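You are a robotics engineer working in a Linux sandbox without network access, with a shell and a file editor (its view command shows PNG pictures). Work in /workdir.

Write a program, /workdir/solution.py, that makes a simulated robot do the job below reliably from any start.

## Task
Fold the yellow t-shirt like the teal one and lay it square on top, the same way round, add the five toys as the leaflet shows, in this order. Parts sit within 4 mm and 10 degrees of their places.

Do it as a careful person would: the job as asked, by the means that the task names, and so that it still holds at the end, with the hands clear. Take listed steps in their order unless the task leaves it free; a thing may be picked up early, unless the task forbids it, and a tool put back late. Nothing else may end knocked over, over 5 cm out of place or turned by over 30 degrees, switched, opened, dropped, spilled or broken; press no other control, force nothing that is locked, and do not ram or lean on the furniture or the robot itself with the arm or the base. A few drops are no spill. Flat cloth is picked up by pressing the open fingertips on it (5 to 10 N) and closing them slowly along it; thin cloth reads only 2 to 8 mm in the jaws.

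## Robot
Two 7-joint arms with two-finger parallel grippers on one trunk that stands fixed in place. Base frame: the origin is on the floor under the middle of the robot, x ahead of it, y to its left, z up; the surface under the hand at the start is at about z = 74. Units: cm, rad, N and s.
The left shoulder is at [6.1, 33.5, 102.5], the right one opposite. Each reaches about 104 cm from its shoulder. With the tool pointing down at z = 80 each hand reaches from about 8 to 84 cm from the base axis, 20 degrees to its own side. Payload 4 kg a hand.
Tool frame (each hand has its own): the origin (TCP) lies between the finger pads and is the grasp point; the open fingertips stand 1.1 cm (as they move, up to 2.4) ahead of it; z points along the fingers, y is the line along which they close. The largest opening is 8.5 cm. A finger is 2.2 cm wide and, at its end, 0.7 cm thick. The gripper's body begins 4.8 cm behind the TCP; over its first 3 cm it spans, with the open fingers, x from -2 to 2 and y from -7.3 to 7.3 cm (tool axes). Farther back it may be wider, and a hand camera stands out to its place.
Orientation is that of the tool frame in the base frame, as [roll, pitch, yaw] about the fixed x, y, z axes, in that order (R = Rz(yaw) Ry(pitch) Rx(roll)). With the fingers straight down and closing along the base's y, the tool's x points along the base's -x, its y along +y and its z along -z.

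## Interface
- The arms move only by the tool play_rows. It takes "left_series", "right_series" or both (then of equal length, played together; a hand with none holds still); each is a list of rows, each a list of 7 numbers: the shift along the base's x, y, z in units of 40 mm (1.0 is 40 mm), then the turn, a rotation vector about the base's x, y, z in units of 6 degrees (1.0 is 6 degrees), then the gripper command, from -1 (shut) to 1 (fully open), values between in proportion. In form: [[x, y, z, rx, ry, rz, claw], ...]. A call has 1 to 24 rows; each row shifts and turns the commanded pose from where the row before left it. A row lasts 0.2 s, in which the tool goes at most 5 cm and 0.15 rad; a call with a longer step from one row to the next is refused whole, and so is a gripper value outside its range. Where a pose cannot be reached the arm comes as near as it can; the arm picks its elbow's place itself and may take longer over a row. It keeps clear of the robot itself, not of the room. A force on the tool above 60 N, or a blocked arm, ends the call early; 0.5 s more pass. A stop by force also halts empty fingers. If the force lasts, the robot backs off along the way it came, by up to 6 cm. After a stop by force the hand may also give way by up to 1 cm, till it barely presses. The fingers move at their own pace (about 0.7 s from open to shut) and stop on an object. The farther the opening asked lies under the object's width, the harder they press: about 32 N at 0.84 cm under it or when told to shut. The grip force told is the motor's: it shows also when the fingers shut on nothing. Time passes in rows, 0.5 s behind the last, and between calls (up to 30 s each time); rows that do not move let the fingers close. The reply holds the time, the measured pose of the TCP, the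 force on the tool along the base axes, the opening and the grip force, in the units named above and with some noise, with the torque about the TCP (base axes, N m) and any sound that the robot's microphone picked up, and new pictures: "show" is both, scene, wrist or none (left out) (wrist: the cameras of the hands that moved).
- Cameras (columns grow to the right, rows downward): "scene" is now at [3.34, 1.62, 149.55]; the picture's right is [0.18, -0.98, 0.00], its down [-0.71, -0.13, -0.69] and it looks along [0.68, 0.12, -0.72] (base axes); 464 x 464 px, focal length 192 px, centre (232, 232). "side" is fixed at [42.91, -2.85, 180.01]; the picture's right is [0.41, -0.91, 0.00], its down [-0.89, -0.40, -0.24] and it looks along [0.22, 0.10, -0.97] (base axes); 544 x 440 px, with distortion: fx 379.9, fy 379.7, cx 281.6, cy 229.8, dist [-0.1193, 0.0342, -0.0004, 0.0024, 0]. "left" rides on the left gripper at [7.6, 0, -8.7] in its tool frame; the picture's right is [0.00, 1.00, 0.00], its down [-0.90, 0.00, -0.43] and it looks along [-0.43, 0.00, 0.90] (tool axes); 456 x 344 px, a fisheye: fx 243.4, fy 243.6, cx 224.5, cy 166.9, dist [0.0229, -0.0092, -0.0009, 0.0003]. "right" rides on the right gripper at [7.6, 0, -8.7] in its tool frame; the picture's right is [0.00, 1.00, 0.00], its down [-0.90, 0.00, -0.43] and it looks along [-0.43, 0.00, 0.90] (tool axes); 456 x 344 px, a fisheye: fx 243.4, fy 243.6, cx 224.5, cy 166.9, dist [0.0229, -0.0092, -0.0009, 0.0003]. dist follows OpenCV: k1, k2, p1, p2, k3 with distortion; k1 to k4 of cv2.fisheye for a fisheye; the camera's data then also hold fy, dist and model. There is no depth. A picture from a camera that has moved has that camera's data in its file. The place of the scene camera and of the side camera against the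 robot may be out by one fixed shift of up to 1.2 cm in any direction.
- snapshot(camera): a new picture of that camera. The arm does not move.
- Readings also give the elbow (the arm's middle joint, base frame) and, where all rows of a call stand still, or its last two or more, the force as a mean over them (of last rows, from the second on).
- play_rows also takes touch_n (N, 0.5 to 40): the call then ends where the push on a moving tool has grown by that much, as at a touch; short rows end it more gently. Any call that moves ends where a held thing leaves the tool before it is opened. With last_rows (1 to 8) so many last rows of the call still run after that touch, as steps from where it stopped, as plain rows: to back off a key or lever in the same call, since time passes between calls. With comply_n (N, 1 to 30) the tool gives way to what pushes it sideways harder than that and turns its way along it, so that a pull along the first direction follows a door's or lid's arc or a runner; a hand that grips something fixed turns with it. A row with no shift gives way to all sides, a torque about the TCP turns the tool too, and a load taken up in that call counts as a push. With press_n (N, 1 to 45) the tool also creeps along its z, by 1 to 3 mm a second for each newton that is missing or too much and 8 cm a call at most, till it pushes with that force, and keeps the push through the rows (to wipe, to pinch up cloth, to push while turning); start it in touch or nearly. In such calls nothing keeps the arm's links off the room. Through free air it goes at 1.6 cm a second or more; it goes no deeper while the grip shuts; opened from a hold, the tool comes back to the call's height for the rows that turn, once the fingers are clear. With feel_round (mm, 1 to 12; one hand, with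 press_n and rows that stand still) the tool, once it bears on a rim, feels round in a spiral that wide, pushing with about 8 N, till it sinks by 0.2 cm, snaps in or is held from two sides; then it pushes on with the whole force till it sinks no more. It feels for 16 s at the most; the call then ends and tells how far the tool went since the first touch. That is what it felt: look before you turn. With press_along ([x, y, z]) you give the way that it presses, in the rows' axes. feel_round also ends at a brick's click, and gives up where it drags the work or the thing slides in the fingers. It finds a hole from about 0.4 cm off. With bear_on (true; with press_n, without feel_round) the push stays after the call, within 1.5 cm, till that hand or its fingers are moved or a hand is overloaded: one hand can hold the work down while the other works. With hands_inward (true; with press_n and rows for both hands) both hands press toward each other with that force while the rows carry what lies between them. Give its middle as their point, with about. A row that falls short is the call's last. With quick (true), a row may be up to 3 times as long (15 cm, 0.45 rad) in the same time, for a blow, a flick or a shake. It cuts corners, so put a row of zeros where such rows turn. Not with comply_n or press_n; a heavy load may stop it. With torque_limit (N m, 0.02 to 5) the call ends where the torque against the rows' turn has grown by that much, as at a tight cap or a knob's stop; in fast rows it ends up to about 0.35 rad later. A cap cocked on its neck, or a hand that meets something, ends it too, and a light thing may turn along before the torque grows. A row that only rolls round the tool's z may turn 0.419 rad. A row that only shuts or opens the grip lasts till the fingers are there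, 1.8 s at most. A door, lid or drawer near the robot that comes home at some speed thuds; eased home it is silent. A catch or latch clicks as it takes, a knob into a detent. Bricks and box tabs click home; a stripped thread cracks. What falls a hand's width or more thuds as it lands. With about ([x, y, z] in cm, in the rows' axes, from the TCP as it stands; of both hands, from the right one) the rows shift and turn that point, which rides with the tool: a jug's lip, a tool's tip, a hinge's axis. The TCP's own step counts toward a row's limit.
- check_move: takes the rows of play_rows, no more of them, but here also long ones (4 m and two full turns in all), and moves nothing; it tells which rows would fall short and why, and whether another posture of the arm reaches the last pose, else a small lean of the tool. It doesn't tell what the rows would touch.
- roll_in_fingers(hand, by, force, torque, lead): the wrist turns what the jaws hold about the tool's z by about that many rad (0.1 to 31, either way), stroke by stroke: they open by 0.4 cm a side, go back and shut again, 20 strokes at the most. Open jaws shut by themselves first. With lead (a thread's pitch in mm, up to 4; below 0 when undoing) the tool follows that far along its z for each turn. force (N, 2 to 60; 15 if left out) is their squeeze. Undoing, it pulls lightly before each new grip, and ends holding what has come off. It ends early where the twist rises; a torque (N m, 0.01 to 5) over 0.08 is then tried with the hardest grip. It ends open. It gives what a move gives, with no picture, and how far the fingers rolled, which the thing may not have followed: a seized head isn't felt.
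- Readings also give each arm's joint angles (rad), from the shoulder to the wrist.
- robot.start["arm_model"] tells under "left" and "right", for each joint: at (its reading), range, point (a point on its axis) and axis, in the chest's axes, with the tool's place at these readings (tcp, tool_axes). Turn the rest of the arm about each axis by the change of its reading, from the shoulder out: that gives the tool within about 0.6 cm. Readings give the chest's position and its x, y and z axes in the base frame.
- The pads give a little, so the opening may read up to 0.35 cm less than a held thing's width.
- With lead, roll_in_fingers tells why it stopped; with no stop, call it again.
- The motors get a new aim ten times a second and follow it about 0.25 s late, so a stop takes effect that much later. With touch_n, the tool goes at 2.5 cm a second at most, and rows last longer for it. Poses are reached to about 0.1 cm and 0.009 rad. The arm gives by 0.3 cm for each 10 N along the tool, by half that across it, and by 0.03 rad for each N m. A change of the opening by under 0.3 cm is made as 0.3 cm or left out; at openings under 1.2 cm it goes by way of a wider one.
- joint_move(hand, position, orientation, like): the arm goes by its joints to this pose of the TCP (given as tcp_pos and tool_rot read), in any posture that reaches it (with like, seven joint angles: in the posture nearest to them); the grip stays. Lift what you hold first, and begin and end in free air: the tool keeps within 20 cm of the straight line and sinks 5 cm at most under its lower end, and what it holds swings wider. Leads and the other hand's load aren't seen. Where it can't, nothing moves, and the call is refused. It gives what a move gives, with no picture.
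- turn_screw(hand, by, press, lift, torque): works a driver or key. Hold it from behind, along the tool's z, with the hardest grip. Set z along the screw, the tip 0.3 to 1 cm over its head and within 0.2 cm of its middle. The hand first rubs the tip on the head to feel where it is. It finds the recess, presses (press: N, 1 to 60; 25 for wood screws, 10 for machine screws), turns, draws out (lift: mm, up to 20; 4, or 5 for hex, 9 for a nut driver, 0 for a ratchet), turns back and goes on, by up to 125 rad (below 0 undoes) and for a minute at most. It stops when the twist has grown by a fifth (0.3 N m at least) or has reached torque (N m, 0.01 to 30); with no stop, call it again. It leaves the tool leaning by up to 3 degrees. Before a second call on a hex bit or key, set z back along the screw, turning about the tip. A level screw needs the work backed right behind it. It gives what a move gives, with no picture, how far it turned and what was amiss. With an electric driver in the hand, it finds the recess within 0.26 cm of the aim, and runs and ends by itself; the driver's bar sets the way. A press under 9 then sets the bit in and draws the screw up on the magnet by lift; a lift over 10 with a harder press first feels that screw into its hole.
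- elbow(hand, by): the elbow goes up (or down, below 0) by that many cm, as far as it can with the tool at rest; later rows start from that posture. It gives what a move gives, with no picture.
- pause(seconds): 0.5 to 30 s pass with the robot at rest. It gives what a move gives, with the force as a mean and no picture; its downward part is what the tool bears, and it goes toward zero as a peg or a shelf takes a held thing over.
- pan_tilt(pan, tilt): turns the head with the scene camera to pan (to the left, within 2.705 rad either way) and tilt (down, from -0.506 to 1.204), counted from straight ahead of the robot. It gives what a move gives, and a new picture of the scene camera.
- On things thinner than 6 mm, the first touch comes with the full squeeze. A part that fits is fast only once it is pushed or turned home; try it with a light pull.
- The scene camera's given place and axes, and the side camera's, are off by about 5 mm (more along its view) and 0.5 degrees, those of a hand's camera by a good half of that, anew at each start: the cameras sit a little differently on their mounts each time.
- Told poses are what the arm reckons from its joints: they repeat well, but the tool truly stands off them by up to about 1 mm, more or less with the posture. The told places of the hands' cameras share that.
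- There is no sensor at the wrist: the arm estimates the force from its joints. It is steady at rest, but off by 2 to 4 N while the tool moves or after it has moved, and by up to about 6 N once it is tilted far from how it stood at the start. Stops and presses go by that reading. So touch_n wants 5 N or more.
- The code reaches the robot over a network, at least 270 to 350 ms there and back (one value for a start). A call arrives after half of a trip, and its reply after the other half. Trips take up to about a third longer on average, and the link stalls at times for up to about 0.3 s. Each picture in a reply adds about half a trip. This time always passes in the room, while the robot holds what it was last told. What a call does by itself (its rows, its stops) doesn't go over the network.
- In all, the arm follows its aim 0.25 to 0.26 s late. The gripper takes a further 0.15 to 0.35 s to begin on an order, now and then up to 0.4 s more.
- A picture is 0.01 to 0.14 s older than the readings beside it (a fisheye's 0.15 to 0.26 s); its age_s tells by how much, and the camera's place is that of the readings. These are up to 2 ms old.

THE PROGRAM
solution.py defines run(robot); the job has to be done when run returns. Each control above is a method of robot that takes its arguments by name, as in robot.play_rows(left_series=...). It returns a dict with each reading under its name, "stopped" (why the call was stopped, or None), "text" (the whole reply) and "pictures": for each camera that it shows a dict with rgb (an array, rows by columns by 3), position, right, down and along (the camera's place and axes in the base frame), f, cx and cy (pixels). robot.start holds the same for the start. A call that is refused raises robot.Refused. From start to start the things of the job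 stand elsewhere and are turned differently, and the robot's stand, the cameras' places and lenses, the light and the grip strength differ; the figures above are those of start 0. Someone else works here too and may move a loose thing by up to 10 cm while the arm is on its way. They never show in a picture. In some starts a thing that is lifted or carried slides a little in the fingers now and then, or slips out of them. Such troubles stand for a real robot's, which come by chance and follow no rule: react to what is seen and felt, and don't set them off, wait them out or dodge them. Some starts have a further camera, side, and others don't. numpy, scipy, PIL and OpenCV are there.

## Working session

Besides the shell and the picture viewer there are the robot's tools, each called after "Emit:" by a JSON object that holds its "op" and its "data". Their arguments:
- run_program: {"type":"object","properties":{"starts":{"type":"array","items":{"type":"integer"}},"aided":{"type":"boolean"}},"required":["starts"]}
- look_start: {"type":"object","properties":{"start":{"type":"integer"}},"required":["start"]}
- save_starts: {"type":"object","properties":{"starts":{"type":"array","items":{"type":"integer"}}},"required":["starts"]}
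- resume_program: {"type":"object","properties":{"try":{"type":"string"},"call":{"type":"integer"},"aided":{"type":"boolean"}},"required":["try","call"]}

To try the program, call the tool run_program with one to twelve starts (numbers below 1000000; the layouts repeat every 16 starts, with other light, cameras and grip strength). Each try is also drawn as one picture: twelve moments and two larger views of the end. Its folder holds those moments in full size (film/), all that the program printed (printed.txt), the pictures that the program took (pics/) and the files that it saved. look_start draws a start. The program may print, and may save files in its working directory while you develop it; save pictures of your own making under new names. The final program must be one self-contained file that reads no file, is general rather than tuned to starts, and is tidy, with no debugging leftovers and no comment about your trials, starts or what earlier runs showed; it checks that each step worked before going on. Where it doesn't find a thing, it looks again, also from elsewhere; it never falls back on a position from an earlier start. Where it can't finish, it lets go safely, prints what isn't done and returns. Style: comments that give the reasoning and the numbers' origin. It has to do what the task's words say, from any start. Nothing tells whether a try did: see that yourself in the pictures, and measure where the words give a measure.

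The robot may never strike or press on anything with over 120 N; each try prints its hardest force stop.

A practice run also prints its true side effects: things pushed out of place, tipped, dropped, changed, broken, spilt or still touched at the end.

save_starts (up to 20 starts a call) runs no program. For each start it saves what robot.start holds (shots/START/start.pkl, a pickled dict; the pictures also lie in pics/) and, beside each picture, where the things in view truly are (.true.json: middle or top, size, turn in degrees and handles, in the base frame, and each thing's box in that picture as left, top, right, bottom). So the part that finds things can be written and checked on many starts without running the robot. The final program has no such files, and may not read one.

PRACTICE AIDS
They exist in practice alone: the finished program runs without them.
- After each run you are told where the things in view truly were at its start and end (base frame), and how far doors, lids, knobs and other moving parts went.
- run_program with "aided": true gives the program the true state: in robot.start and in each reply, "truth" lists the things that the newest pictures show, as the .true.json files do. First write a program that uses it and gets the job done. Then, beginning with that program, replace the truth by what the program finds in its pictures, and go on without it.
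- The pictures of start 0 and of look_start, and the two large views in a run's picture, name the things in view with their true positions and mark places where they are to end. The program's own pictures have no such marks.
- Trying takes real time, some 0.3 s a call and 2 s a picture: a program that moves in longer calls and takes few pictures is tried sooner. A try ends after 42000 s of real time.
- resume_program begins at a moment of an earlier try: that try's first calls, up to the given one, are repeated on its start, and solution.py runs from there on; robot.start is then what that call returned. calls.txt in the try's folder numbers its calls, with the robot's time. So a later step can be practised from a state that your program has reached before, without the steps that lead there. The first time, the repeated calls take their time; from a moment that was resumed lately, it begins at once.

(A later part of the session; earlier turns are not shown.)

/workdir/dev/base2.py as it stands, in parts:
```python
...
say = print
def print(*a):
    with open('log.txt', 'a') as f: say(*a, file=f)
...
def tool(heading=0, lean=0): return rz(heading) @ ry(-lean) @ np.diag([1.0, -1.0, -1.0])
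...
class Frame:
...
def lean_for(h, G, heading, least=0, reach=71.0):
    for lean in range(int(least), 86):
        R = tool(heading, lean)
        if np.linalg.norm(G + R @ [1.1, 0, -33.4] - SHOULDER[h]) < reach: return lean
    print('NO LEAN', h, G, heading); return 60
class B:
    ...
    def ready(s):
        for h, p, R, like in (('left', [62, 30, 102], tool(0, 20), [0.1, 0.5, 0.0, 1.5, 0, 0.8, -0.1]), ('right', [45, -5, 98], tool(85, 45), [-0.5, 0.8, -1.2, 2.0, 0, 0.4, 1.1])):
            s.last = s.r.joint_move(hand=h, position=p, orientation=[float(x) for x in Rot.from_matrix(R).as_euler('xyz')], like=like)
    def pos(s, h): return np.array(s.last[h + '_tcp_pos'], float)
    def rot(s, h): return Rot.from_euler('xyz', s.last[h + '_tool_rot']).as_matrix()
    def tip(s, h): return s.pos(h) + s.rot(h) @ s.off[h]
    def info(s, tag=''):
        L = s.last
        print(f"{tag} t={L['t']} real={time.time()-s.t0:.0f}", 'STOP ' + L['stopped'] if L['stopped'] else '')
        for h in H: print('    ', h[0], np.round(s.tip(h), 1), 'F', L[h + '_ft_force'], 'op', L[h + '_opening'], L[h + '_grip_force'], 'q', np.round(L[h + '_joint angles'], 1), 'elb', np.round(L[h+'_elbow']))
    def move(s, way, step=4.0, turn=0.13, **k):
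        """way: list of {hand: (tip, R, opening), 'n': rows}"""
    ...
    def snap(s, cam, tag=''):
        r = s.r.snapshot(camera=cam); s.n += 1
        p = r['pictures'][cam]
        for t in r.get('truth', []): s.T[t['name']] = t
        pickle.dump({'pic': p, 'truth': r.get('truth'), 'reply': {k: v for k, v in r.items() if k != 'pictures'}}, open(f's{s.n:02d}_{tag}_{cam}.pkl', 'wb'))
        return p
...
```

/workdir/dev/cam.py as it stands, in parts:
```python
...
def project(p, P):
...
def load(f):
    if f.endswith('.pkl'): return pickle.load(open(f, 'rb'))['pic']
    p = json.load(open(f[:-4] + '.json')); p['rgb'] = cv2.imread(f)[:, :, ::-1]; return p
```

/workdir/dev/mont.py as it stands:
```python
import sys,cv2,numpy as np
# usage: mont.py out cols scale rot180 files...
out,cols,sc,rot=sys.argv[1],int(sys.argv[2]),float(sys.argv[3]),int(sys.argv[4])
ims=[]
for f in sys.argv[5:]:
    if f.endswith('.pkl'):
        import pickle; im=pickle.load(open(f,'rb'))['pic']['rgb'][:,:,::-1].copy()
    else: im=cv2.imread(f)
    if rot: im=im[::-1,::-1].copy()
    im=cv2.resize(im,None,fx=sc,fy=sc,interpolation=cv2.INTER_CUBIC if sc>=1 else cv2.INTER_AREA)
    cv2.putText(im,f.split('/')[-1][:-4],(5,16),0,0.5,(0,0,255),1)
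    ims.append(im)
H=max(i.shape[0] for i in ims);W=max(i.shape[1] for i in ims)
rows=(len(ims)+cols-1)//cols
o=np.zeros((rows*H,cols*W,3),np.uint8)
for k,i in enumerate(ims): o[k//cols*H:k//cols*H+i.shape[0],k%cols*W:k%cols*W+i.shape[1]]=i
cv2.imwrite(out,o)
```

View /workdir/view/flip_left.png

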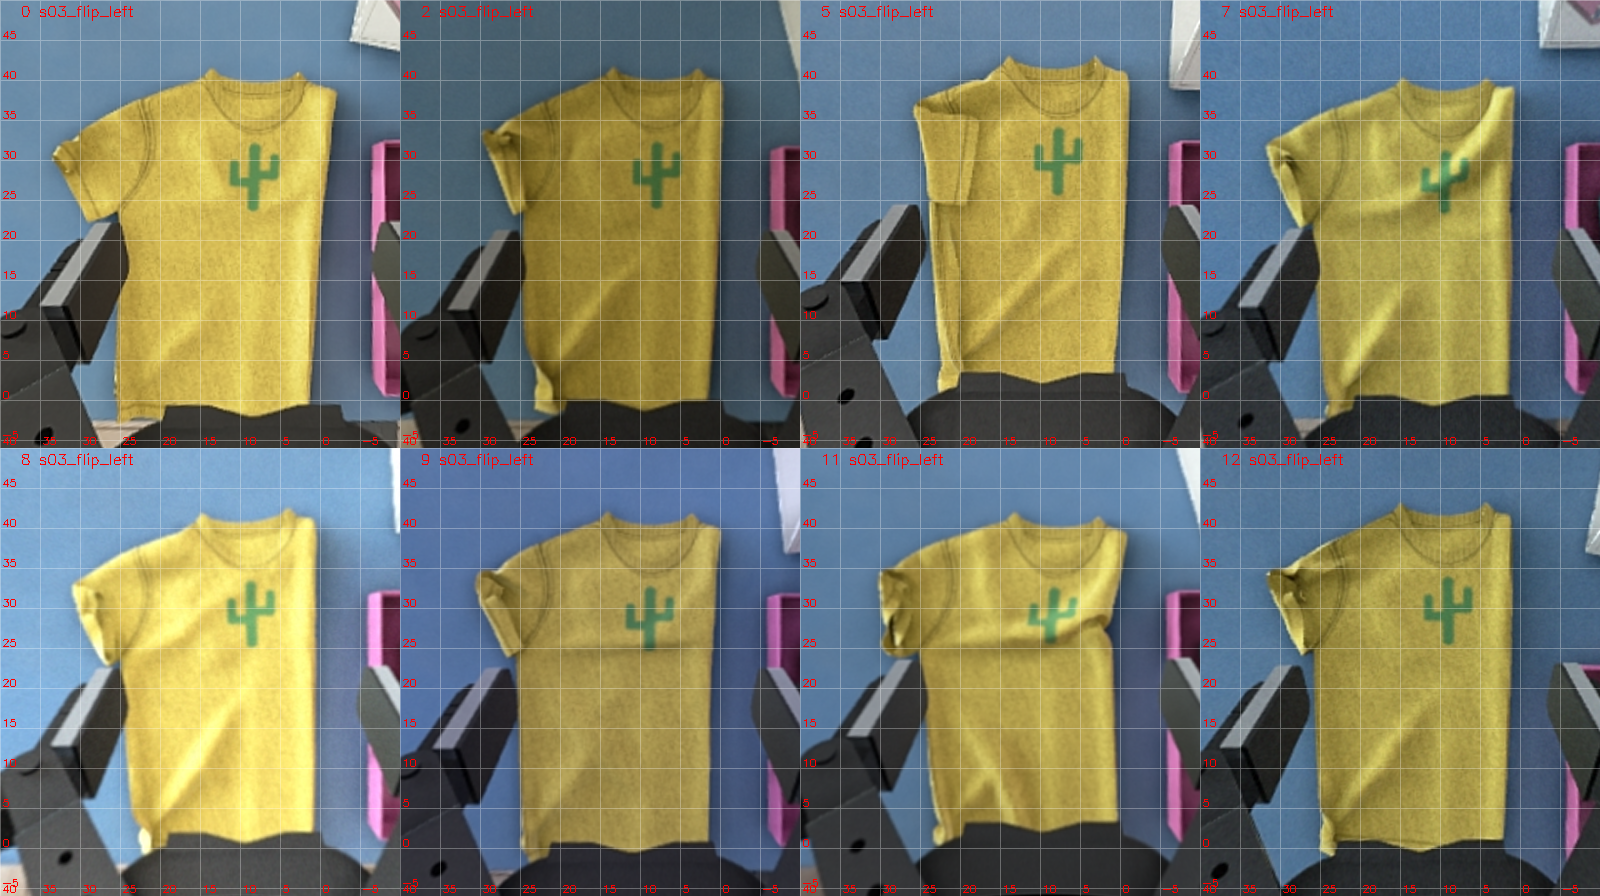

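View /workdir/view/tuck_left.png

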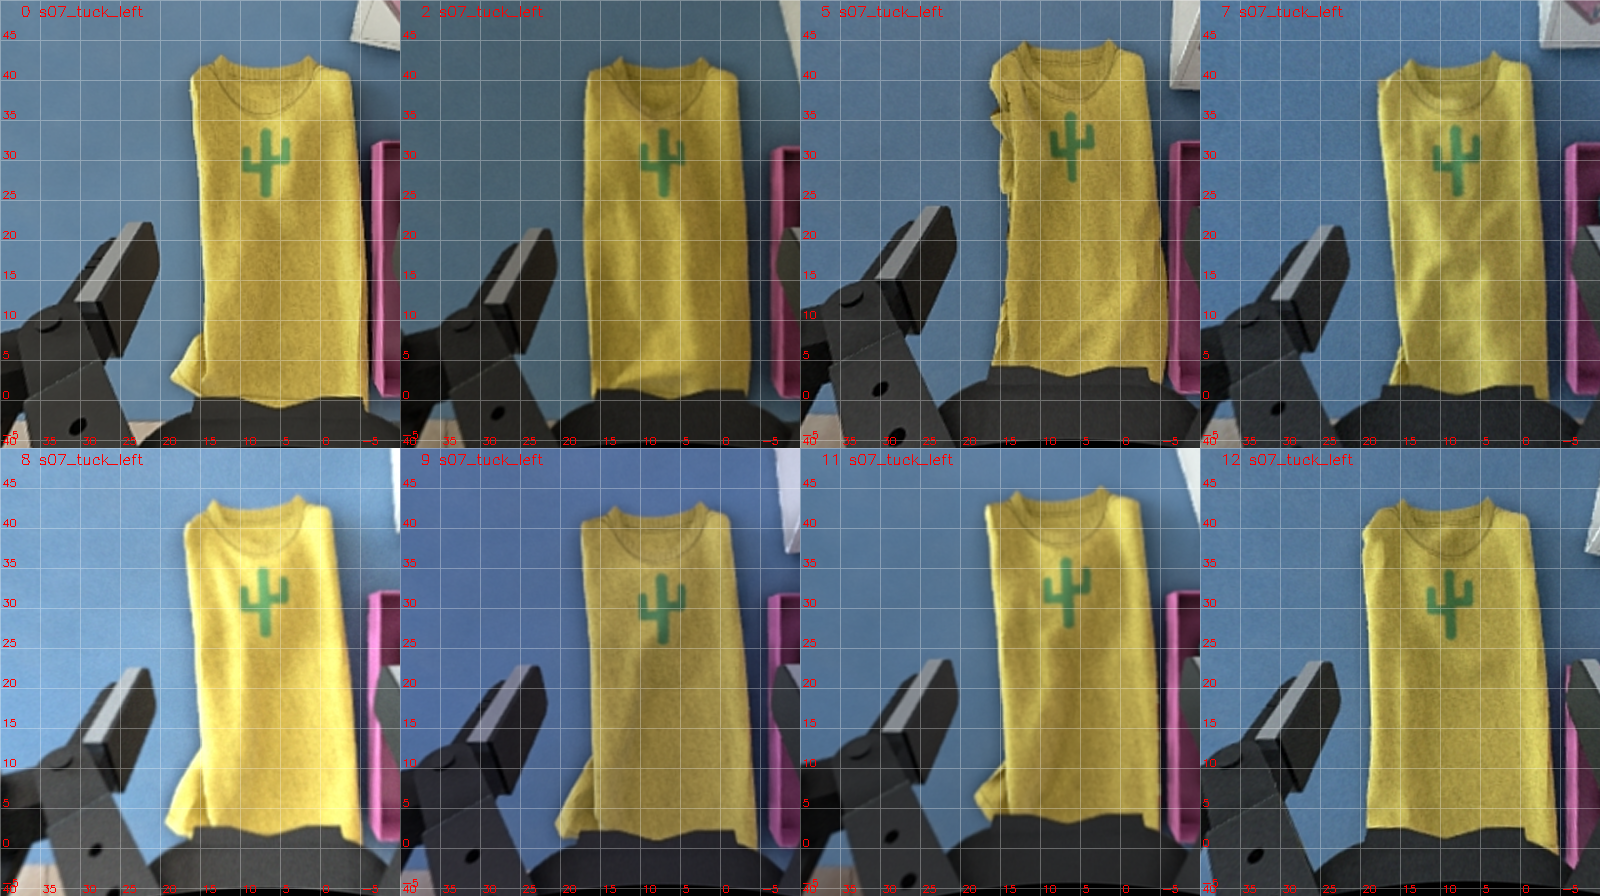

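View /workdir/view/end_right.png

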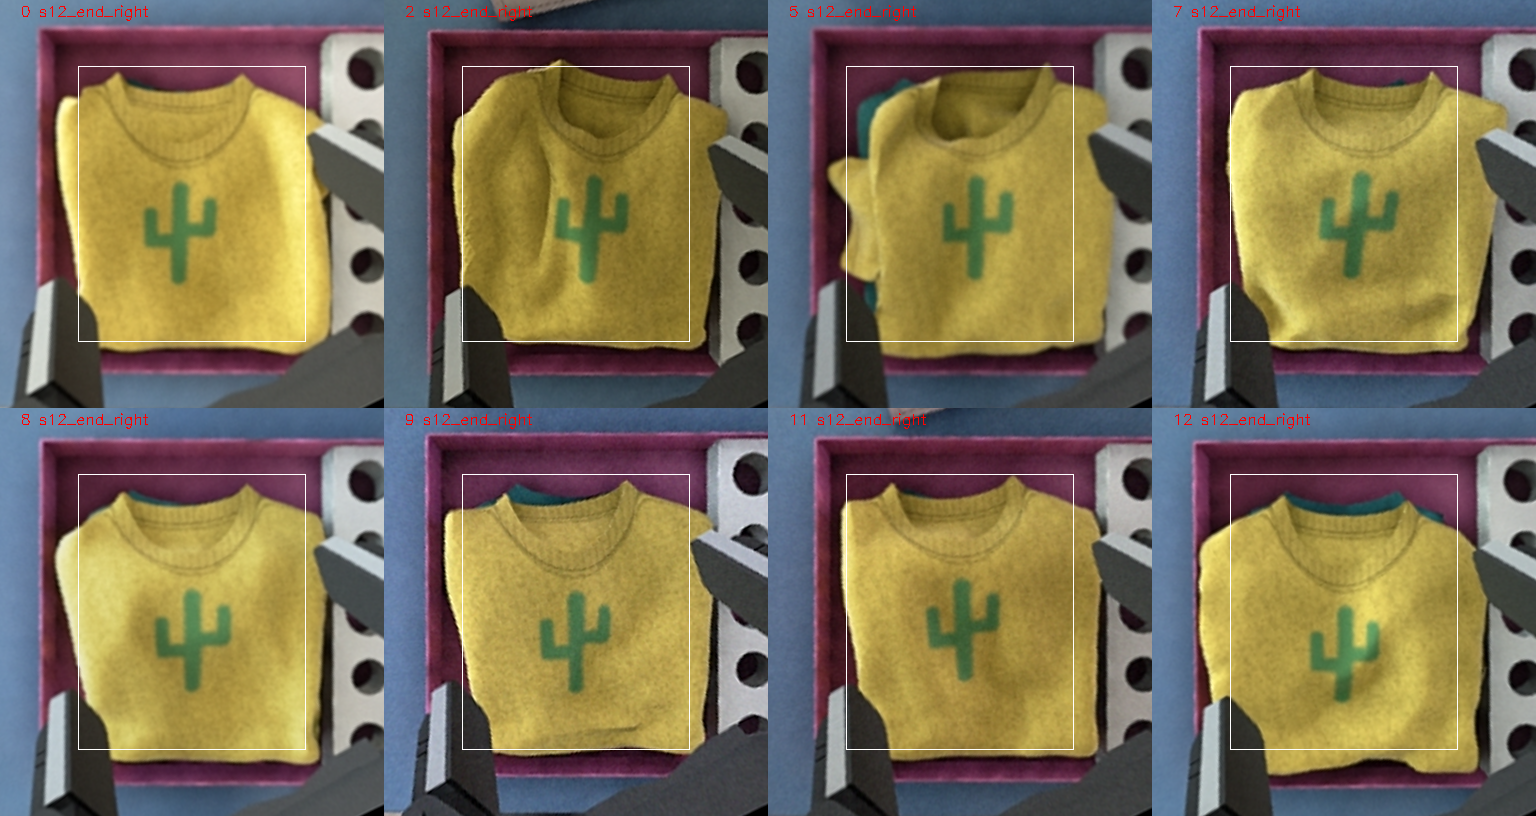

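```bash
cd /workdir; for d in runs/005_start*; do echo $d; grep -E "^tray|^trail|shirt (apex|flip|tuck)" $d/log.txt | sed -e "s/'centre.*'own_corners'://" -e "s/'lies_open'.*'neck'//" | cut -c1-170; done; python - <<'E'
import sys; sys.path.insert(0,'dev')
from cam import *
import glob,re
ims=[]
for s in (9,12,2,11):
    d=f'runs/005_start{s}'
    tray = np.array([float(x) for x in re.search(r'tray \[([^\]]*)\]', open(d + '/log.txt').read()).group(1).split()])
    row=[]
    for f in ('s01_apex_scene','s02_apex_side','s05_apex2_scene','s06_apex2_side'):
        try: p=load(f'{d}/{f}.pkl')
        except: row.append(np.zeros((360,360,3),np.uint8)); continue
        u,v=project(p,[max(tray[0]-17,42)+20,tray[1]+22+3,84]); u=int(u);v=int(v); r=60 if 'scene' in f else 120
        im=cv2.getRectSubPix(np.ascontiguousarray(p['rgb'][:,:,::-1]),(2*r,2*r),(u,v))
        row.append(cv2.resize(im,(360,360),interpolation=cv2.INTER_CUBIC))
    ims.append(np.hstack(row))
cv2.imwrite('view/a.png',np.vstack(ims[:3]))
E
```

```text
runs/005_start0
tray [65.  -5.5 75.8] shirt [54.8  42.05] -2.0501282697170344
  shirt apex { [[49.4, 6.1, 94.9], [46.6, 20.6, 74.2], [81.9, 29.7, 74.3], [82.3, 6.8, 102.7]], : [88.7, 9.9, 82.5]}
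trail [-1.4  4.1] [33.9 13.2]
  shirt flip { [[46.8, 41.2, 76.9], [45.6, 27.0, 74.2], [81.7, 30.8, 74.1], [79.2, 48.0, 76.3]], : [87.4, 24.9, 74.2]}
  shirt tuck { [[49.9, 31.8, 74.2], [46.0, 13.3, 74.1], [78.0, 25.6, 74.1], [82.7, 18.5, 74.4]], : [89.2, 23.6, 74.2]}
runs/005_start11
tray [ 65.  -20.5  75.8] shirt [52.25 29.6 ] -3.0300900885196826
  shirt apex { [[49.3, -8.5, 94.5], [47.7, 5.8, 74.2], [83.4, 14.8, 74.2], [82.3, -8.1, 102.7]], : [88.7, -6.0, 82.0]}
trail [-0.3  4.3] [35.4 13.3]
  shirt flip { [[47.8, 23.5, 75.5], [47.3, 10.4, 74.2], [83.2, 17.6, 74.1], [80.9, 28.9, 75.4]], : [88.1, 9.4, 74.2]}
  shirt tuck { [[54.5, 19.7, 74.2], [48.8, 1.6, 74.2], [81.1, 12.0, 74.1], [83.5, 7.4, 74.8]], : [91.5, 8.9, 74.2]}
runs/005_start12
tray [50.  -5.5 75.8] shirt [33.3 45.3] -3.831639450390356
  shirt apex { [[43.8, 6.8, 94.8], [41.7, 21.6, 74.2], [76.0, 30.9, 74.2], [76.2, 7.4, 102.8]], : [84.6, 13.0, 83.5]}
trail [-0.3  5.1] [34.  14.4]
  shirt flip { [[41.7, 38.9, 75.9], [40.9, 27.0, 74.2], [75.3, 33.8, 74.1], [75.3, 44.6, 75.7]], : [83.4, 25.7, 74.2]}
  shirt tuck { [[42.2, 31.3, 74.2], [41.0, 14.0, 74.2], [72.8, 27.4, 74.4], [77.2, 26.1, 74.2]], : [84.0, 25.6, 74.2]}
runs/005_start2
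tray [60.  -5.5 75.8] shirt [46.95 44.9 ] -3.5639914670639636
  shirt apex { [[44.4, 6.2, 94.5], [41.9, 21.9, 74.2], [76.3, 31.2, 74.2], [77.6, 6.3, 102.0]], : [85.4, 11.8, 82.0]}
trail [-1.1  5.4] [33.3 14.7]
  shirt flip { [[42.5, 36.7, 76.0], [40.9, 27.1, 74.2], [75.7, 33.2, 74.1], [76.2, 43.9, 75.9]], : [83.5, 25.0, 74.2]}
  shirt tuck { [[44.4, 26.1, 74.2], [42.6, 18.5, 74.4], [74.1, 28.4, 74.1], [76.7, 27.4, 74.9]], : [85.0, 24.5, 74.2]}
runs/005_start5
tray [ 60.  -15.5  75.8] shirt [49.65 35.4 ] 1.8454856032776878
  shirt apex { [[44.1, -3.5, 94.8], [42.5, 11.2, 74.2], [77.2, 19.8, 74.3], [79.4, -4.6, 94.0]], : [85.2, -0.1, 82.7]}
trail [-0.5  4.7] [34.2 13.3]
  shirt flip { [[43.4, 25.9, 75.1], [41.5, 14.9, 74.2], [76.2, 21.3, 74.1], [77.9, 25.2, 74.7]], : [84.0, 15.2, 74.2]}
  shirt tuck { [[45.3, 16.6, 74.2], [43.9, 5.1, 74.2], [74.4, 16.9, 74.1], [77.8, 20.5, 77.6]], : [86.3, 13.3, 74.2]}
runs/005_start7
tray [ 60.  -15.5  75.8] shirt [44.5  32.55] 1.7816675007946683
  shirt apex { [[44.3, -3.5, 94.7], [41.3, 10.8, 74.2], [76.3, 20.9, 74.2], [76.9, -3.0, 102.1]], : [84.0, -0.3, 81.3]}
trail [-1.7  4.3] [33.3 14.4]
  shirt flip { [[40.9, 29.1, 76.5], [40.4, 16.1, 74.2], [75.8, 22.9, 74.2], [74.0, 35.7, 75.6]], : [81.7, 15.6, 74.2]}
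  shirt tuck { [[44.3, 17.9, 74.2], [41.9, 7.4, 74.7], [75.2, 18.6, 74.2], [76.9, 13.5, 74.5]], : [84.7, 14.4, 74.2]}
runs/005_start8
tray [ 60.  -15.5  75.8] shirt [43.6  30.05] -2.3090627890256825
  shirt apex { [[44.3, -3.6, 94.8], [42.4, 11.3, 74.2], [77.0, 20.8, 74.2], [77.1, -3.0, 102.6]], : [85.2, 0.9, 82.3]}
trail [-0.6  4.8] [34.  14.3]
  shirt flip { [[42.5, 26.5, 76.0], [41.5, 15.9, 74.2], [76.4, 23.6, 74.1], [75.2, 35.2, 75.5]], : [83.7, 15.9, 74.2]}
  shirt tuck { [[45.9, 25.4, 74.2], [42.3, 5.8, 74.2], [74.5, 18.8, 74.3], [77.5, 13.4, 74.5]], : [85.4, 14.6, 74.2]}
runs/005_start9
tray [ 60.  -10.5  75.8] shirt [50.65 36.65] -1.6478705591143001
  shirt apex { [[44.3, 1.4, 94.6], [42.4, 17.1, 74.2], [77.8, 25.8, 74.2], [77.2, 1.9, 101.8]], : [84.5, 4.8, 81.8]}
trail [-0.6  5.6] [34.8 14.3]
  shirt flip { [[42.4, 35.1, 75.3], [41.9, 22.1, 74.2], [77.5, 28.0, 74.2], [76.3, 39.2, 75.0]], : [83.8, 20.3, 74.2]}
  shirt tuck { [[46.0, 31.1, 74.2], [41.7, 10.9, 74.2], [73.0, 23.9, 74.2], [77.2, 18.3, 74.4]], : [84.7, 19.2, 74.2]}
```

View /workdir/view/a.png

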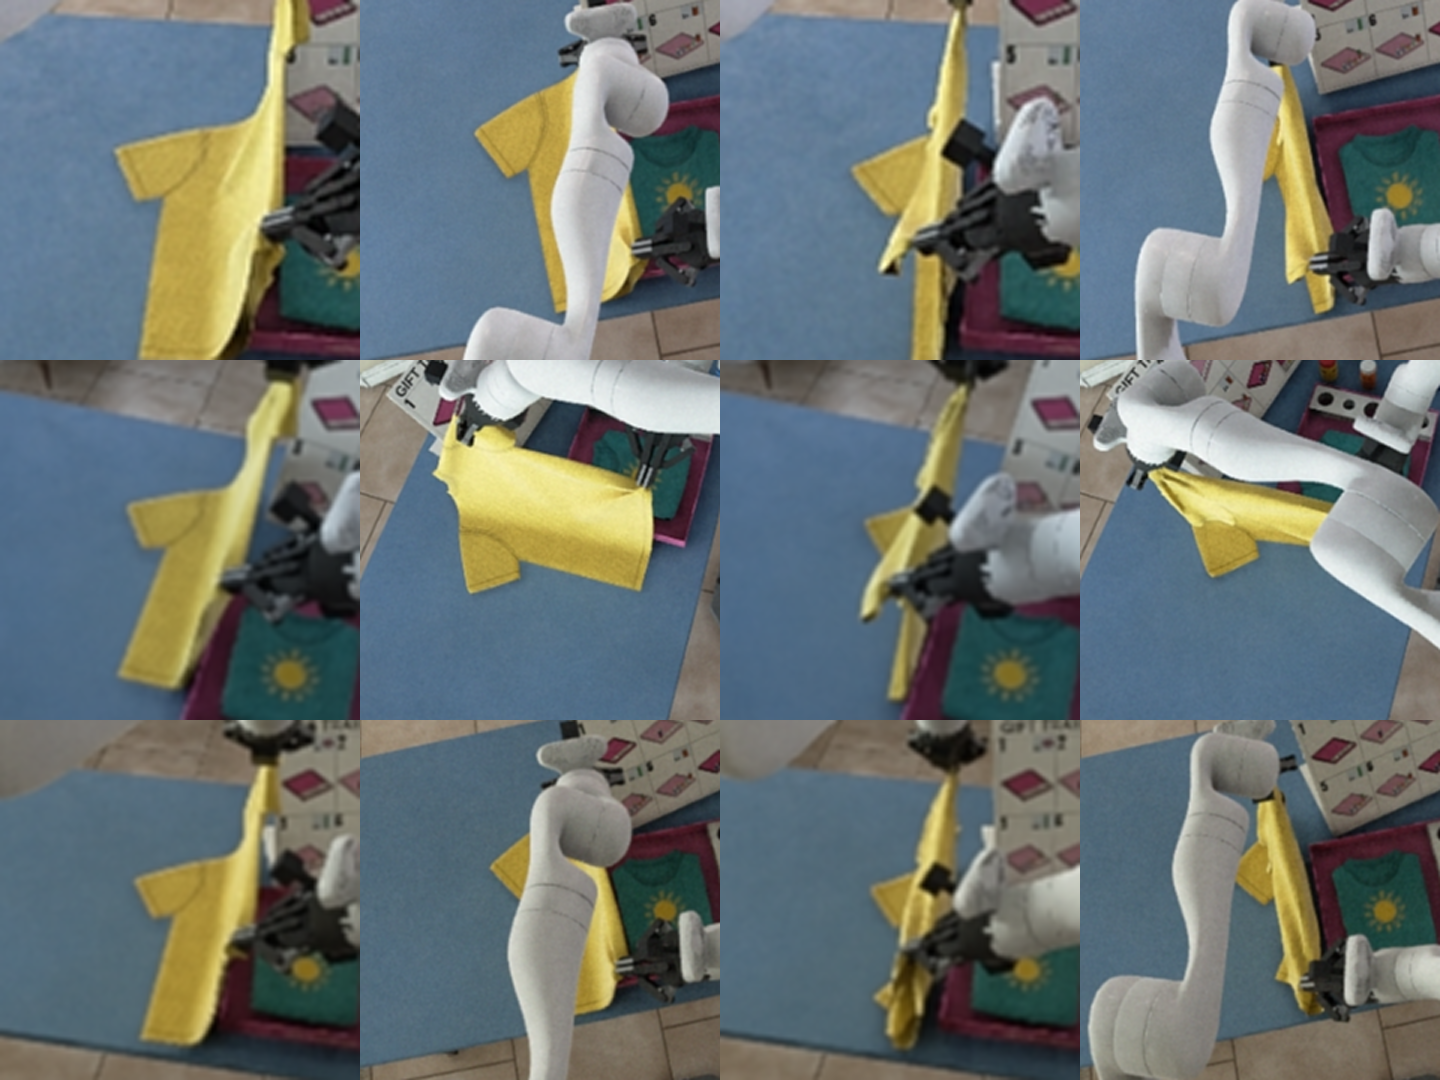

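```bash
cd /workdir; ls runs/006_start9 | head -50 | tr '\n' ' '; python dev/mont.py view/a.png 3 1.15 0 runs/006_start9/s*_{tray,holesA,toys,hover0,above0,hover2,above2,hover3,above4}_right.pkl
```

```text
calls.txt film film.png log.txt pics printed.txt s01_tray_right.pkl s02_holesA_right.pkl s03_holesB_right.pkl s04_holesC_right.pkl s05_toys_right.pkl s06_toys_left.pkl s07_hover0_right.pkl s08_around0_right.pkl s09_lift0_right.pkl s10_above0_right.pkl s11_above0_left.pkl s12_done0_right.pkl s13_hover1_right.pkl s14_around1_right.pkl s15_lift1_right.pkl s16_above1_right.pkl s17_above1_left.pkl s18_done1_right.pkl s19_hover2_right.pkl s20_around2_right.pkl s21_lift2_right.pkl s22_above2_right.pkl s23_above2_left.pkl s24_done2_right.pkl s25_hover3_right.pkl s26_around3_right.pkl s27_lift3_right.pkl s28_above3_right.pkl s29_above3_left.pkl s30_done3_right.pkl s31_hover4_right.pkl s32_around4_right.pkl s33_lift4_right.pkl s34_above4_right.pkl s35_above4_left.pkl s36_done4_right.pkl solution.py 
```

View /workdir/view/a.png

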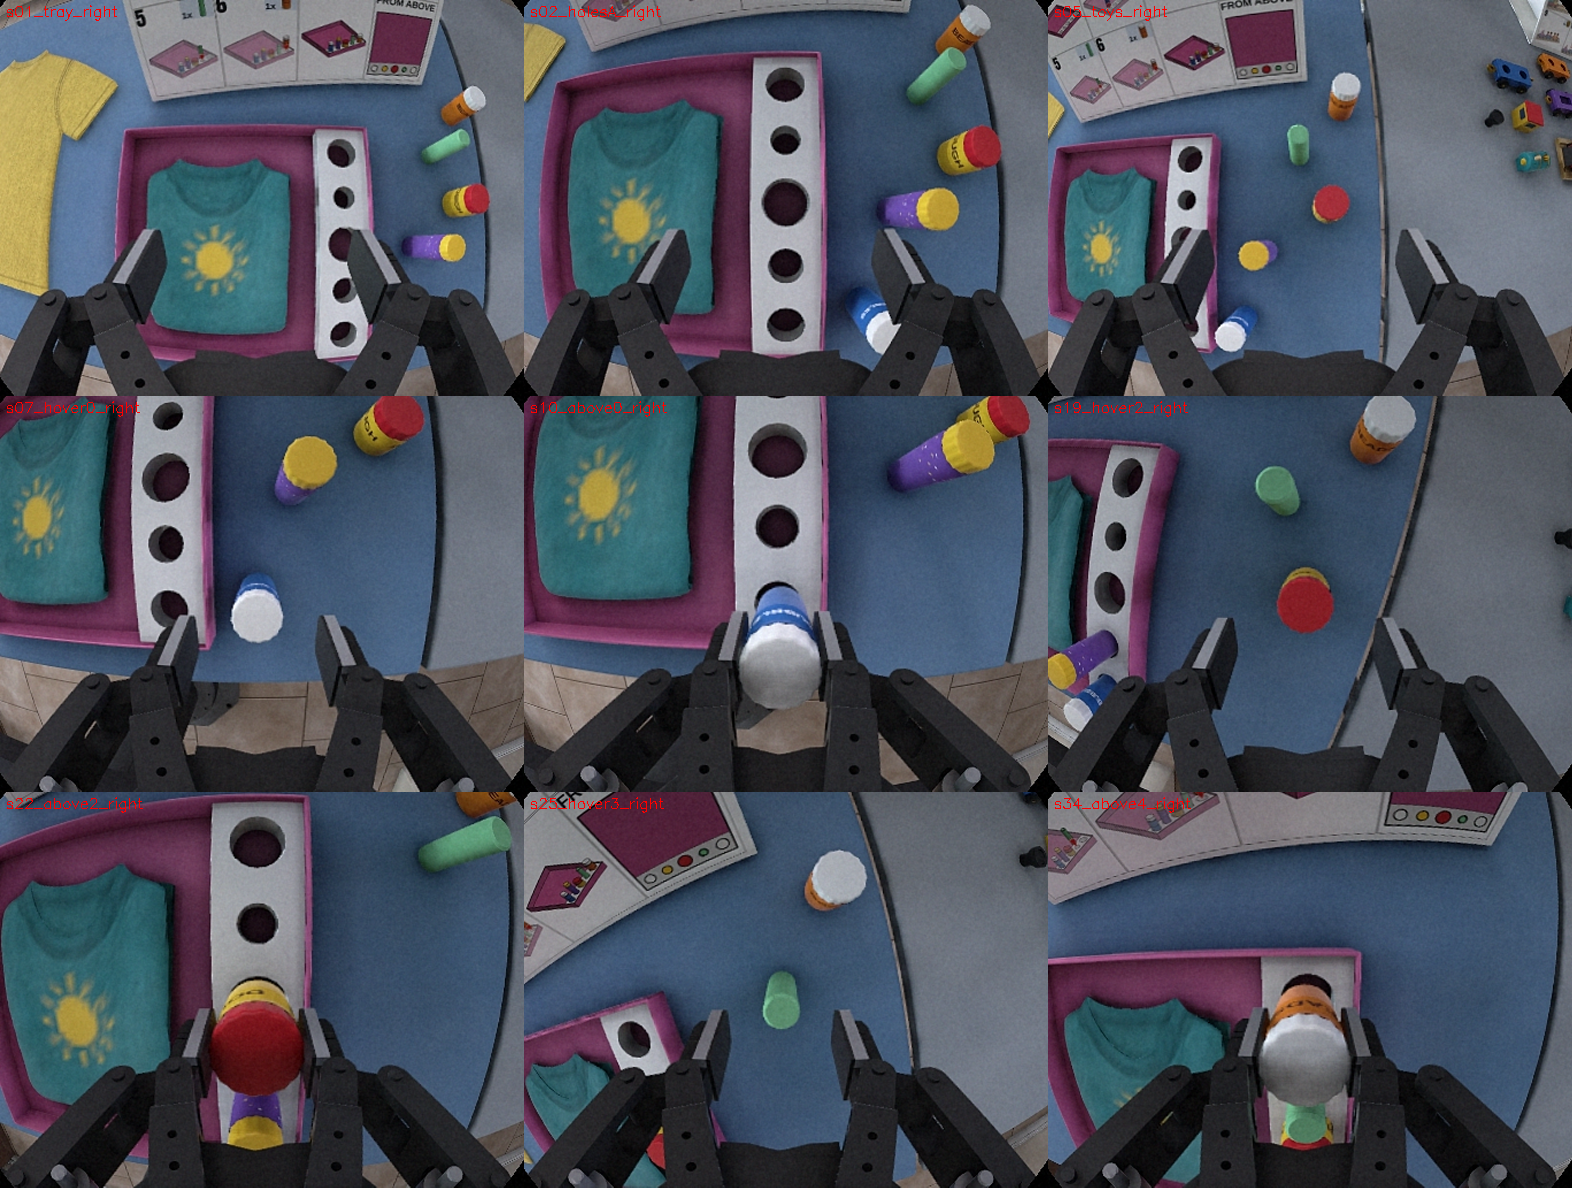

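```bash
cd /workdir; cat > dev/colstat.py <<'E'
import sys; sys.path.insert(0,'dev')
from cam import *
import glob,re
TOYS={'bubble bottle':(3.2,9.2),'kaleidoscope':(2.9,10.5),'dough tub':(4.0,6.6),'sidewalk chalk':(2.5,9.0),'bead tube':(3.5,7.8)}
def samp(p,P):
    u,v=project(p,np.array(P,float).reshape(-1,3)); ok=(u>5)&(u<p['rgb'].shape[1]-5)&(v>5)&(v<190)
    if ok.mean()<0.6: return None
    return np.median(p['rgb'][v[ok].astype(int),u[ok].astype(int)],0)
def hsv(c):
    h=cv2.cvtColor(np.float32([[c]])/255,cv2.COLOR_RGB2HSV)[0,0]; return f'{h[0]:3.0f}/{h[1]:.2f}/{h[2]:.2f}'
for d in sorted(glob.glob('runs/006_*')):
    acc={}
    for f in sorted(glob.glob(d+'/s0[1-7]*right.pkl')):
        D=pickle.load(open(f,'rb')); p=D['pic']; T={t['name']:t for t in D['truth']}
        def add(k,P):
            c=samp(p,P)
            if c is not None: acc.setdefault(k,[]).append(c)
        tr=np.array(T['gift tray']['centre']) if 'gift tray' in T else None
        if tr is not None:
            add('table',[[tr[0]+x,tr[1]-17.5,74] for x in range(-10,15)])
            add('block',[[tr[0]-8.4+5.6*i,tr[1]-12.3,77.3] for i in range(4)])
            add('teal',[[tr[0]+x,tr[1]-4,76.5] for x in range(-8,8)])
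            add('pink',[[tr[0]+x,tr[1]-8,74.4] for x in range(-8,12)])
        for n,(dd,h) in TOYS.items():
            if n not in T: continue
            c=np.array(T[n]['centre']); a=np.array(p['position'])-c; 
            add(n[:4]+'C',[[c[0]+x,c[1]+y,74+h] for x in (-.5,0,.5) for y in (-.5,0,.5)])
            if np.hypot(*a[:2])>12:
                a[2]=0; a/=np.linalg.norm(a); add(n[:4]+'B',[[*(c+a*dd/2)[:2],74+z] for z in np.linspace(.4,h*.6,15)])
    print(d[9:],' '.join(f'{k}={hsv(np.median(v,0))}' for k,v in sorted(acc.items())))
E
python dev/colstat.py; python - <<'E'
import pickle,glob,numpy as np,json
D=pickle.load(open('/workdir/shots/0/start.pkl','rb')); print(D.keys()); print({k:v for k,v in D['pictures']['scene'].items() if k!='rgb'})
for s in range(16):
    D=pickle.load(open(f'/workdir/shots/{s}/start.pkl','rb')); print(s,D['left_tcp_pos'],D['right_tcp_pos'],np.round(D['pictures']['scene']['position']),D['head pan, tilt'],D['pictures']['scene']['rgb'].shape,round(D['pictures']['scene']['f']),D['pictures']['left']['rgb'].shape,round(D['pictures']['left']['f']), D['pictures']['scene'].get('model'))
E
```

```text
start0 beadB= 31/0.84/0.76 beadC= 46/0.06/0.80 dougB= 49/0.80/0.87 dougC=  1/0.61/0.75 kaleB=267/0.41/0.58 kaleC= 45/0.76/0.84 pink=338/0.51/0.38 sideB=126/0.34/0.65 sideC=124/0.32/0.69 table=211/0.37/0.30 teal=177/0.47/0.49
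start1 beadB= 28/0.83/0.58 beadC=168/0.02/0.81 block=172/0.02/0.68 dougB= 48/0.80/0.43 dougC=357/0.75/0.57 kaleC= 47/0.76/0.71 pink=327/0.50/0.36 table=215/0.46/0.28 teal=182/0.53/0.44
start13 beadB= 32/0.81/0.85 beadC= 83/0.03/0.84 bubbB=216/0.79/0.31 bubbC= 77/0.04/0.81 dougB= 45/0.77/0.63 dougC=358/0.72/0.65 kaleB=262/0.49/0.66 kaleC= 46/0.73/0.80 pink=332/0.47/0.40 sideB=131/0.40/0.46 sideC=129/0.34/0.67 table=211/0.36/0.35 teal=180/0.50/0.48
start20 beadB= 26/0.83/0.35 beadC=120/0.05/0.72 bubbB=209/0.80/0.56 bubbC=113/0.05/0.76 dougC=358/0.70/0.56 kaleB=262/0.54/0.44 kaleC= 48/0.76/0.66 pink=332/0.51/0.33 sideB=132/0.40/0.34 sideC=141/0.36/0.52 table=216/0.43/0.24 teal=180/0.53/0.46
start26 beadB= 24/0.80/0.52 beadC= 53/0.05/0.74 block= 40/0.07/0.83 bubbB=210/0.77/0.52 bubbC= 45/0.06/0.79 dougB= 46/0.76/0.55 dougC=358/0.75/0.62 kaleB=267/0.49/0.61 kaleC= 45/0.76/0.75 pink=335/0.53/0.34 sideC=125/0.33/0.64 table=145/0.29/0.44 teal=178/0.45/0.47
start3 bubbB=212/0.81/0.52 bubbC=162/0.04/0.70 dougC=357/0.74/0.52 pink=326/0.50/0.30 sideB=143/0.39/0.65 sideC=138/0.38/0.55 table=212/0.54/0.22 teal=183/0.57/0.43
start8 beadB= 29/0.77/0.69 beadC=120/0.00/0.89 block=160/0.01/0.80 bubbC=150/0.01/0.87 dougB= 51/0.57/0.87 dougC=356/0.75/0.65 kaleB=256/0.53/0.49 kaleC= 48/0.73/0.79 pink=328/0.48/0.40 sideB=141/0.38/0.45 sideC=135/0.34/0.70 table=211/0.39/0.31 teal=186/0.48/0.58
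start9 beadB= 31/0.75/0.41 beadC=218/0.06/0.72 block=207/0.06/0.75 dougB= 46/0.77/0.42 dougC=356/0.74/0.58 kaleC= 45/0.71/0.71 pink=320/0.46/0.33 sideB=142/0.38/0.45 sideC=144/0.37/0.59 table=218/0.49/0.31 teal=189/0.54/0.45
dict_keys(['stopped', 'text', 't', 'left_tcp_pos', 'left_tool_rot', 'left_ft_force', 'left_moment', 'left_opening', 'left_grip_force', 'left_joint angles', 'left_elbow', 'right_tcp_pos', 'right_tool_rot', 'right_ft_force', 'right_moment', 'right_opening', 'right_grip_force', 'right_joint angles', 'right_elbow', 'chest position', 'chest axes', 'head pan, tilt', 'pictures', 'arm_model'])
{'position': array([  3.34,   1.62, 149.55]), 'right': array([ 0.1784, -0.984 ,  0.    ]), 'down': array([-0.7132, -0.1293, -0.689 ]), 'along': array([ 0.6779,  0.1229, -0.7248]), 'f': 191.6, 'cx': 232.0, 'cy': 232.0, 'age_s': 0.045}
0 [44.48, 11.92, 109.07] [43.54, -32.59, 106.14] [  3.   2. 150.] [0.18, 0.812] (464, 464, 3) 192 (344, 456, 3) 243 None
1 [45.27, 8.14, 108.38] [48.16, -34.4, 101.73] [  2.   1. 148.] [0.176, 1.037] (464, 464, 3) 235 (344, 456, 3) 243 None
2 [45.73, 4.77, 99.85] [45.95, -29.07, 107.9] [  3.   1. 149.] [0.162, 0.909] (464, 464, 3) 183 (344, 456, 3) 243 None
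3 [44.39, 11.95, 106.11] [56.55, -39.76, 98.81] [  2.   1. 148.] [0.166, 1.019] (464, 464, 3) 216 (344, 456, 3) 243 None
4 [52.68, 13.53, 100.46] [45.16, -30.28, 102.78] [  2.   1. 147.] [0.197, 1.061] (464, 464, 3) 196 (344, 456, 3) 243 None
5 [45.77, 4.19, 98.58] [47.54, -40.99, 103.98] [  3.   0. 149.] [0.059, 0.913] (464, 464, 3) 187 (344, 456, 3) 243 None
6 [44.76, 10.53, 108.76] [55.45, -37.62, 101.31] [  2.   1. 148.] [0.183, 1.004] (464, 464, 3) 226 (344, 456, 3) 243 None
7 [37.61, -1.67, 101.83] [52.44, -48.45, 99.46] [  3.   0. 149.] [0.017, 0.904] (464, 464, 3) 216 (344, 456, 3) 243 None
8 [37.58, -1.1, 104.83] [52.23, -54.16, 102.23] [  3.   0. 149.] [0.019, 0.915] (464, 464, 3) 186 (344, 456, 3) 243 None
9 [45.41, 7.37, 105.42] [44.4, -31.4, 108.28] [  2.   1. 148.] [0.108, 0.967] (464, 464, 3) 235 (344, 456, 3) 243 None
10 [37.42, 3.98, 106.17] [55.3, -51.57, 99.43] [  3.   1. 149.] [0.089, 0.908] (464, 464, 3) 209 (344, 456, 3) 243 None
11 [54.36, -0.6, 107.06] [46.04, -42.52, 103.3] [  3.  -0. 149.] [-0.014, 0.881] (464, 464, 3) 176 (344, 456, 3) 243 None
12 [52.15, 15.26, 98.18] [45.39, -29.88, 108.33] [  2.   2. 148.] [0.283, 1.002] (464, 464, 3) 197 (344, 456, 3) 243 None
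13 [51.69, 16.7, 98.2] [44.11, -31.75, 105.57] [  2.   2. 148.] [0.229, 0.977] (464, 464, 3) 180 (344, 456, 3) 243 None
14 [37.44, 3.09, 100.98] [56.23, -50.01, 98.43] [  3.   1. 149.] [0.103, 0.916] (464, 464, 3) 212 (344, 456, 3) 243 None
15 [37.55, -1.77, 98.54] [42.84, -45.71, 106.41] [  4.   0. 150.] [0.045, 0.806] (464, 464, 3) 240 (344, 456, 3) 243 None
```

```bash
cd /workdir; python - <<'E'
import json,glob,numpy as np
for s in range(16):
    T={}
    for f in glob.glob(f'shots/{s}/pics/*.true.json'):
        d=json.load(open(f)); d=d if isinstance(d,list) else d.get('things',d)
        for t in d: T[t['name']]=t
    c=np.array(T['yellow t-shirt']['own_corners'])
    print(s,T['gift tray']['centre'][:2],np.round((c[0]+c[1])[:2]/2,1),[ (k,v['centre'][:2],v.get('yaw')) for k,v in T.items() if 'leaf' in k])
print(T.keys())
E
cat > dev/e5.py <<'E'
def run(robot):
    b = B(robot); tray = np.array(b.T['gift tray']['centre']); print('tray', tray)
    F = Frame((max(tray[0] - 17, 42), tray[1] + 24), 0)
    b.ready()
    GL, GR = F(39, 18, 3), F(1, 18, 3)
    RL = tool(0, lean_for('left', GL - [0, 0, 3], 0, 20))
    b.move([{'left': (GL + [0, 0, 10], RL, 4), 'right': (GR + [0, -5, 10], tool(75, 55), 4)}, {'left': (GL,), 'right': (GR,)}]); b.info('base')
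    out = []
    for lean in (45, 55, 62):
        for hd in (60, 45, 30, 15):
            R = tool(hd, lean); R0 = b.rot('right'); v = Rot.from_matrix(R @ R0.T).as_rotvec()
            d = GR - R @ b.off['right'] - b.pos('right')
            c = robot.check_move(right_series=[[*map(float, d / 4), *map(float, np.degrees(v) / 6), 0.0]])
            b.move([{'right': (GR, R)}])
            e = np.linalg.norm(b.tip('right') - GR); a = np.degrees(np.linalg.norm(Rot.from_matrix(b.rot('right') @ R.T).as_rotvec()))
            ok = e < 0.7 and a < 2
            print(lean, hd, ok, repr(c['text'][:300]), {k: v for k, v in c.items() if k not in ('text', 'pictures')} if hd == 60 and lean == 45 else '')
            out.append(f'{lean}/{hd}:{int(ok)}')
            if not ok: b.info(); b.snap('scene', f'l{lean}'); break
        b.move([{'right': (GR, tool(75, 55))}])
    say(tray[:2], ' '.join(out))
E
cat dev/base2.py dev/e5.py > solution.py
```

```text
0 [65.0, -5.5] [54.8 42. ] []
1 [55.0, -5.5] [45.5 38.2] []
2 [60.0, -5.5] [47.  44.9] []
3 [55.0, -5.5] [44.2 38. ] []
4 [55.0, -5.5] [42.4 42. ] []
5 [60.0, -15.5] [49.7 35.4] []
6 [60.0, -10.5] [50.2 35.3] [('gift tray leaflet', [89.8, -19.9], -84.0)]
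7 [60.0, -15.5] [44.5 32.6] []
8 [60.0, -15.5] [43.6 30. ] []
9 [60.0, -10.5] [50.7 36.6] []
10 [55.0, -10.5] [42.6 32.8] []
11 [65.0, -20.5] [52.2 29.6] []
12 [50.0, -5.5] [33.3 45.3] []
13 [50.0, -0.5] [36.8 46.2] [('gift tray leaflet', [82.0, -7.7], -108.0)]
14 [50.0, -15.5] [35.8 30.2] [('gift tray leaflet', [82.6, -24.2], -99.0)]
15 [55.0, -20.5] [41.4 27.2] []
dict_keys(['yellow t-shirt', 'bubble bottle', 'kaleidoscope', 'dough tub', 'sidewalk chalk', 'bead tube', 'folded teal t-shirt', 'gift tray'])
```

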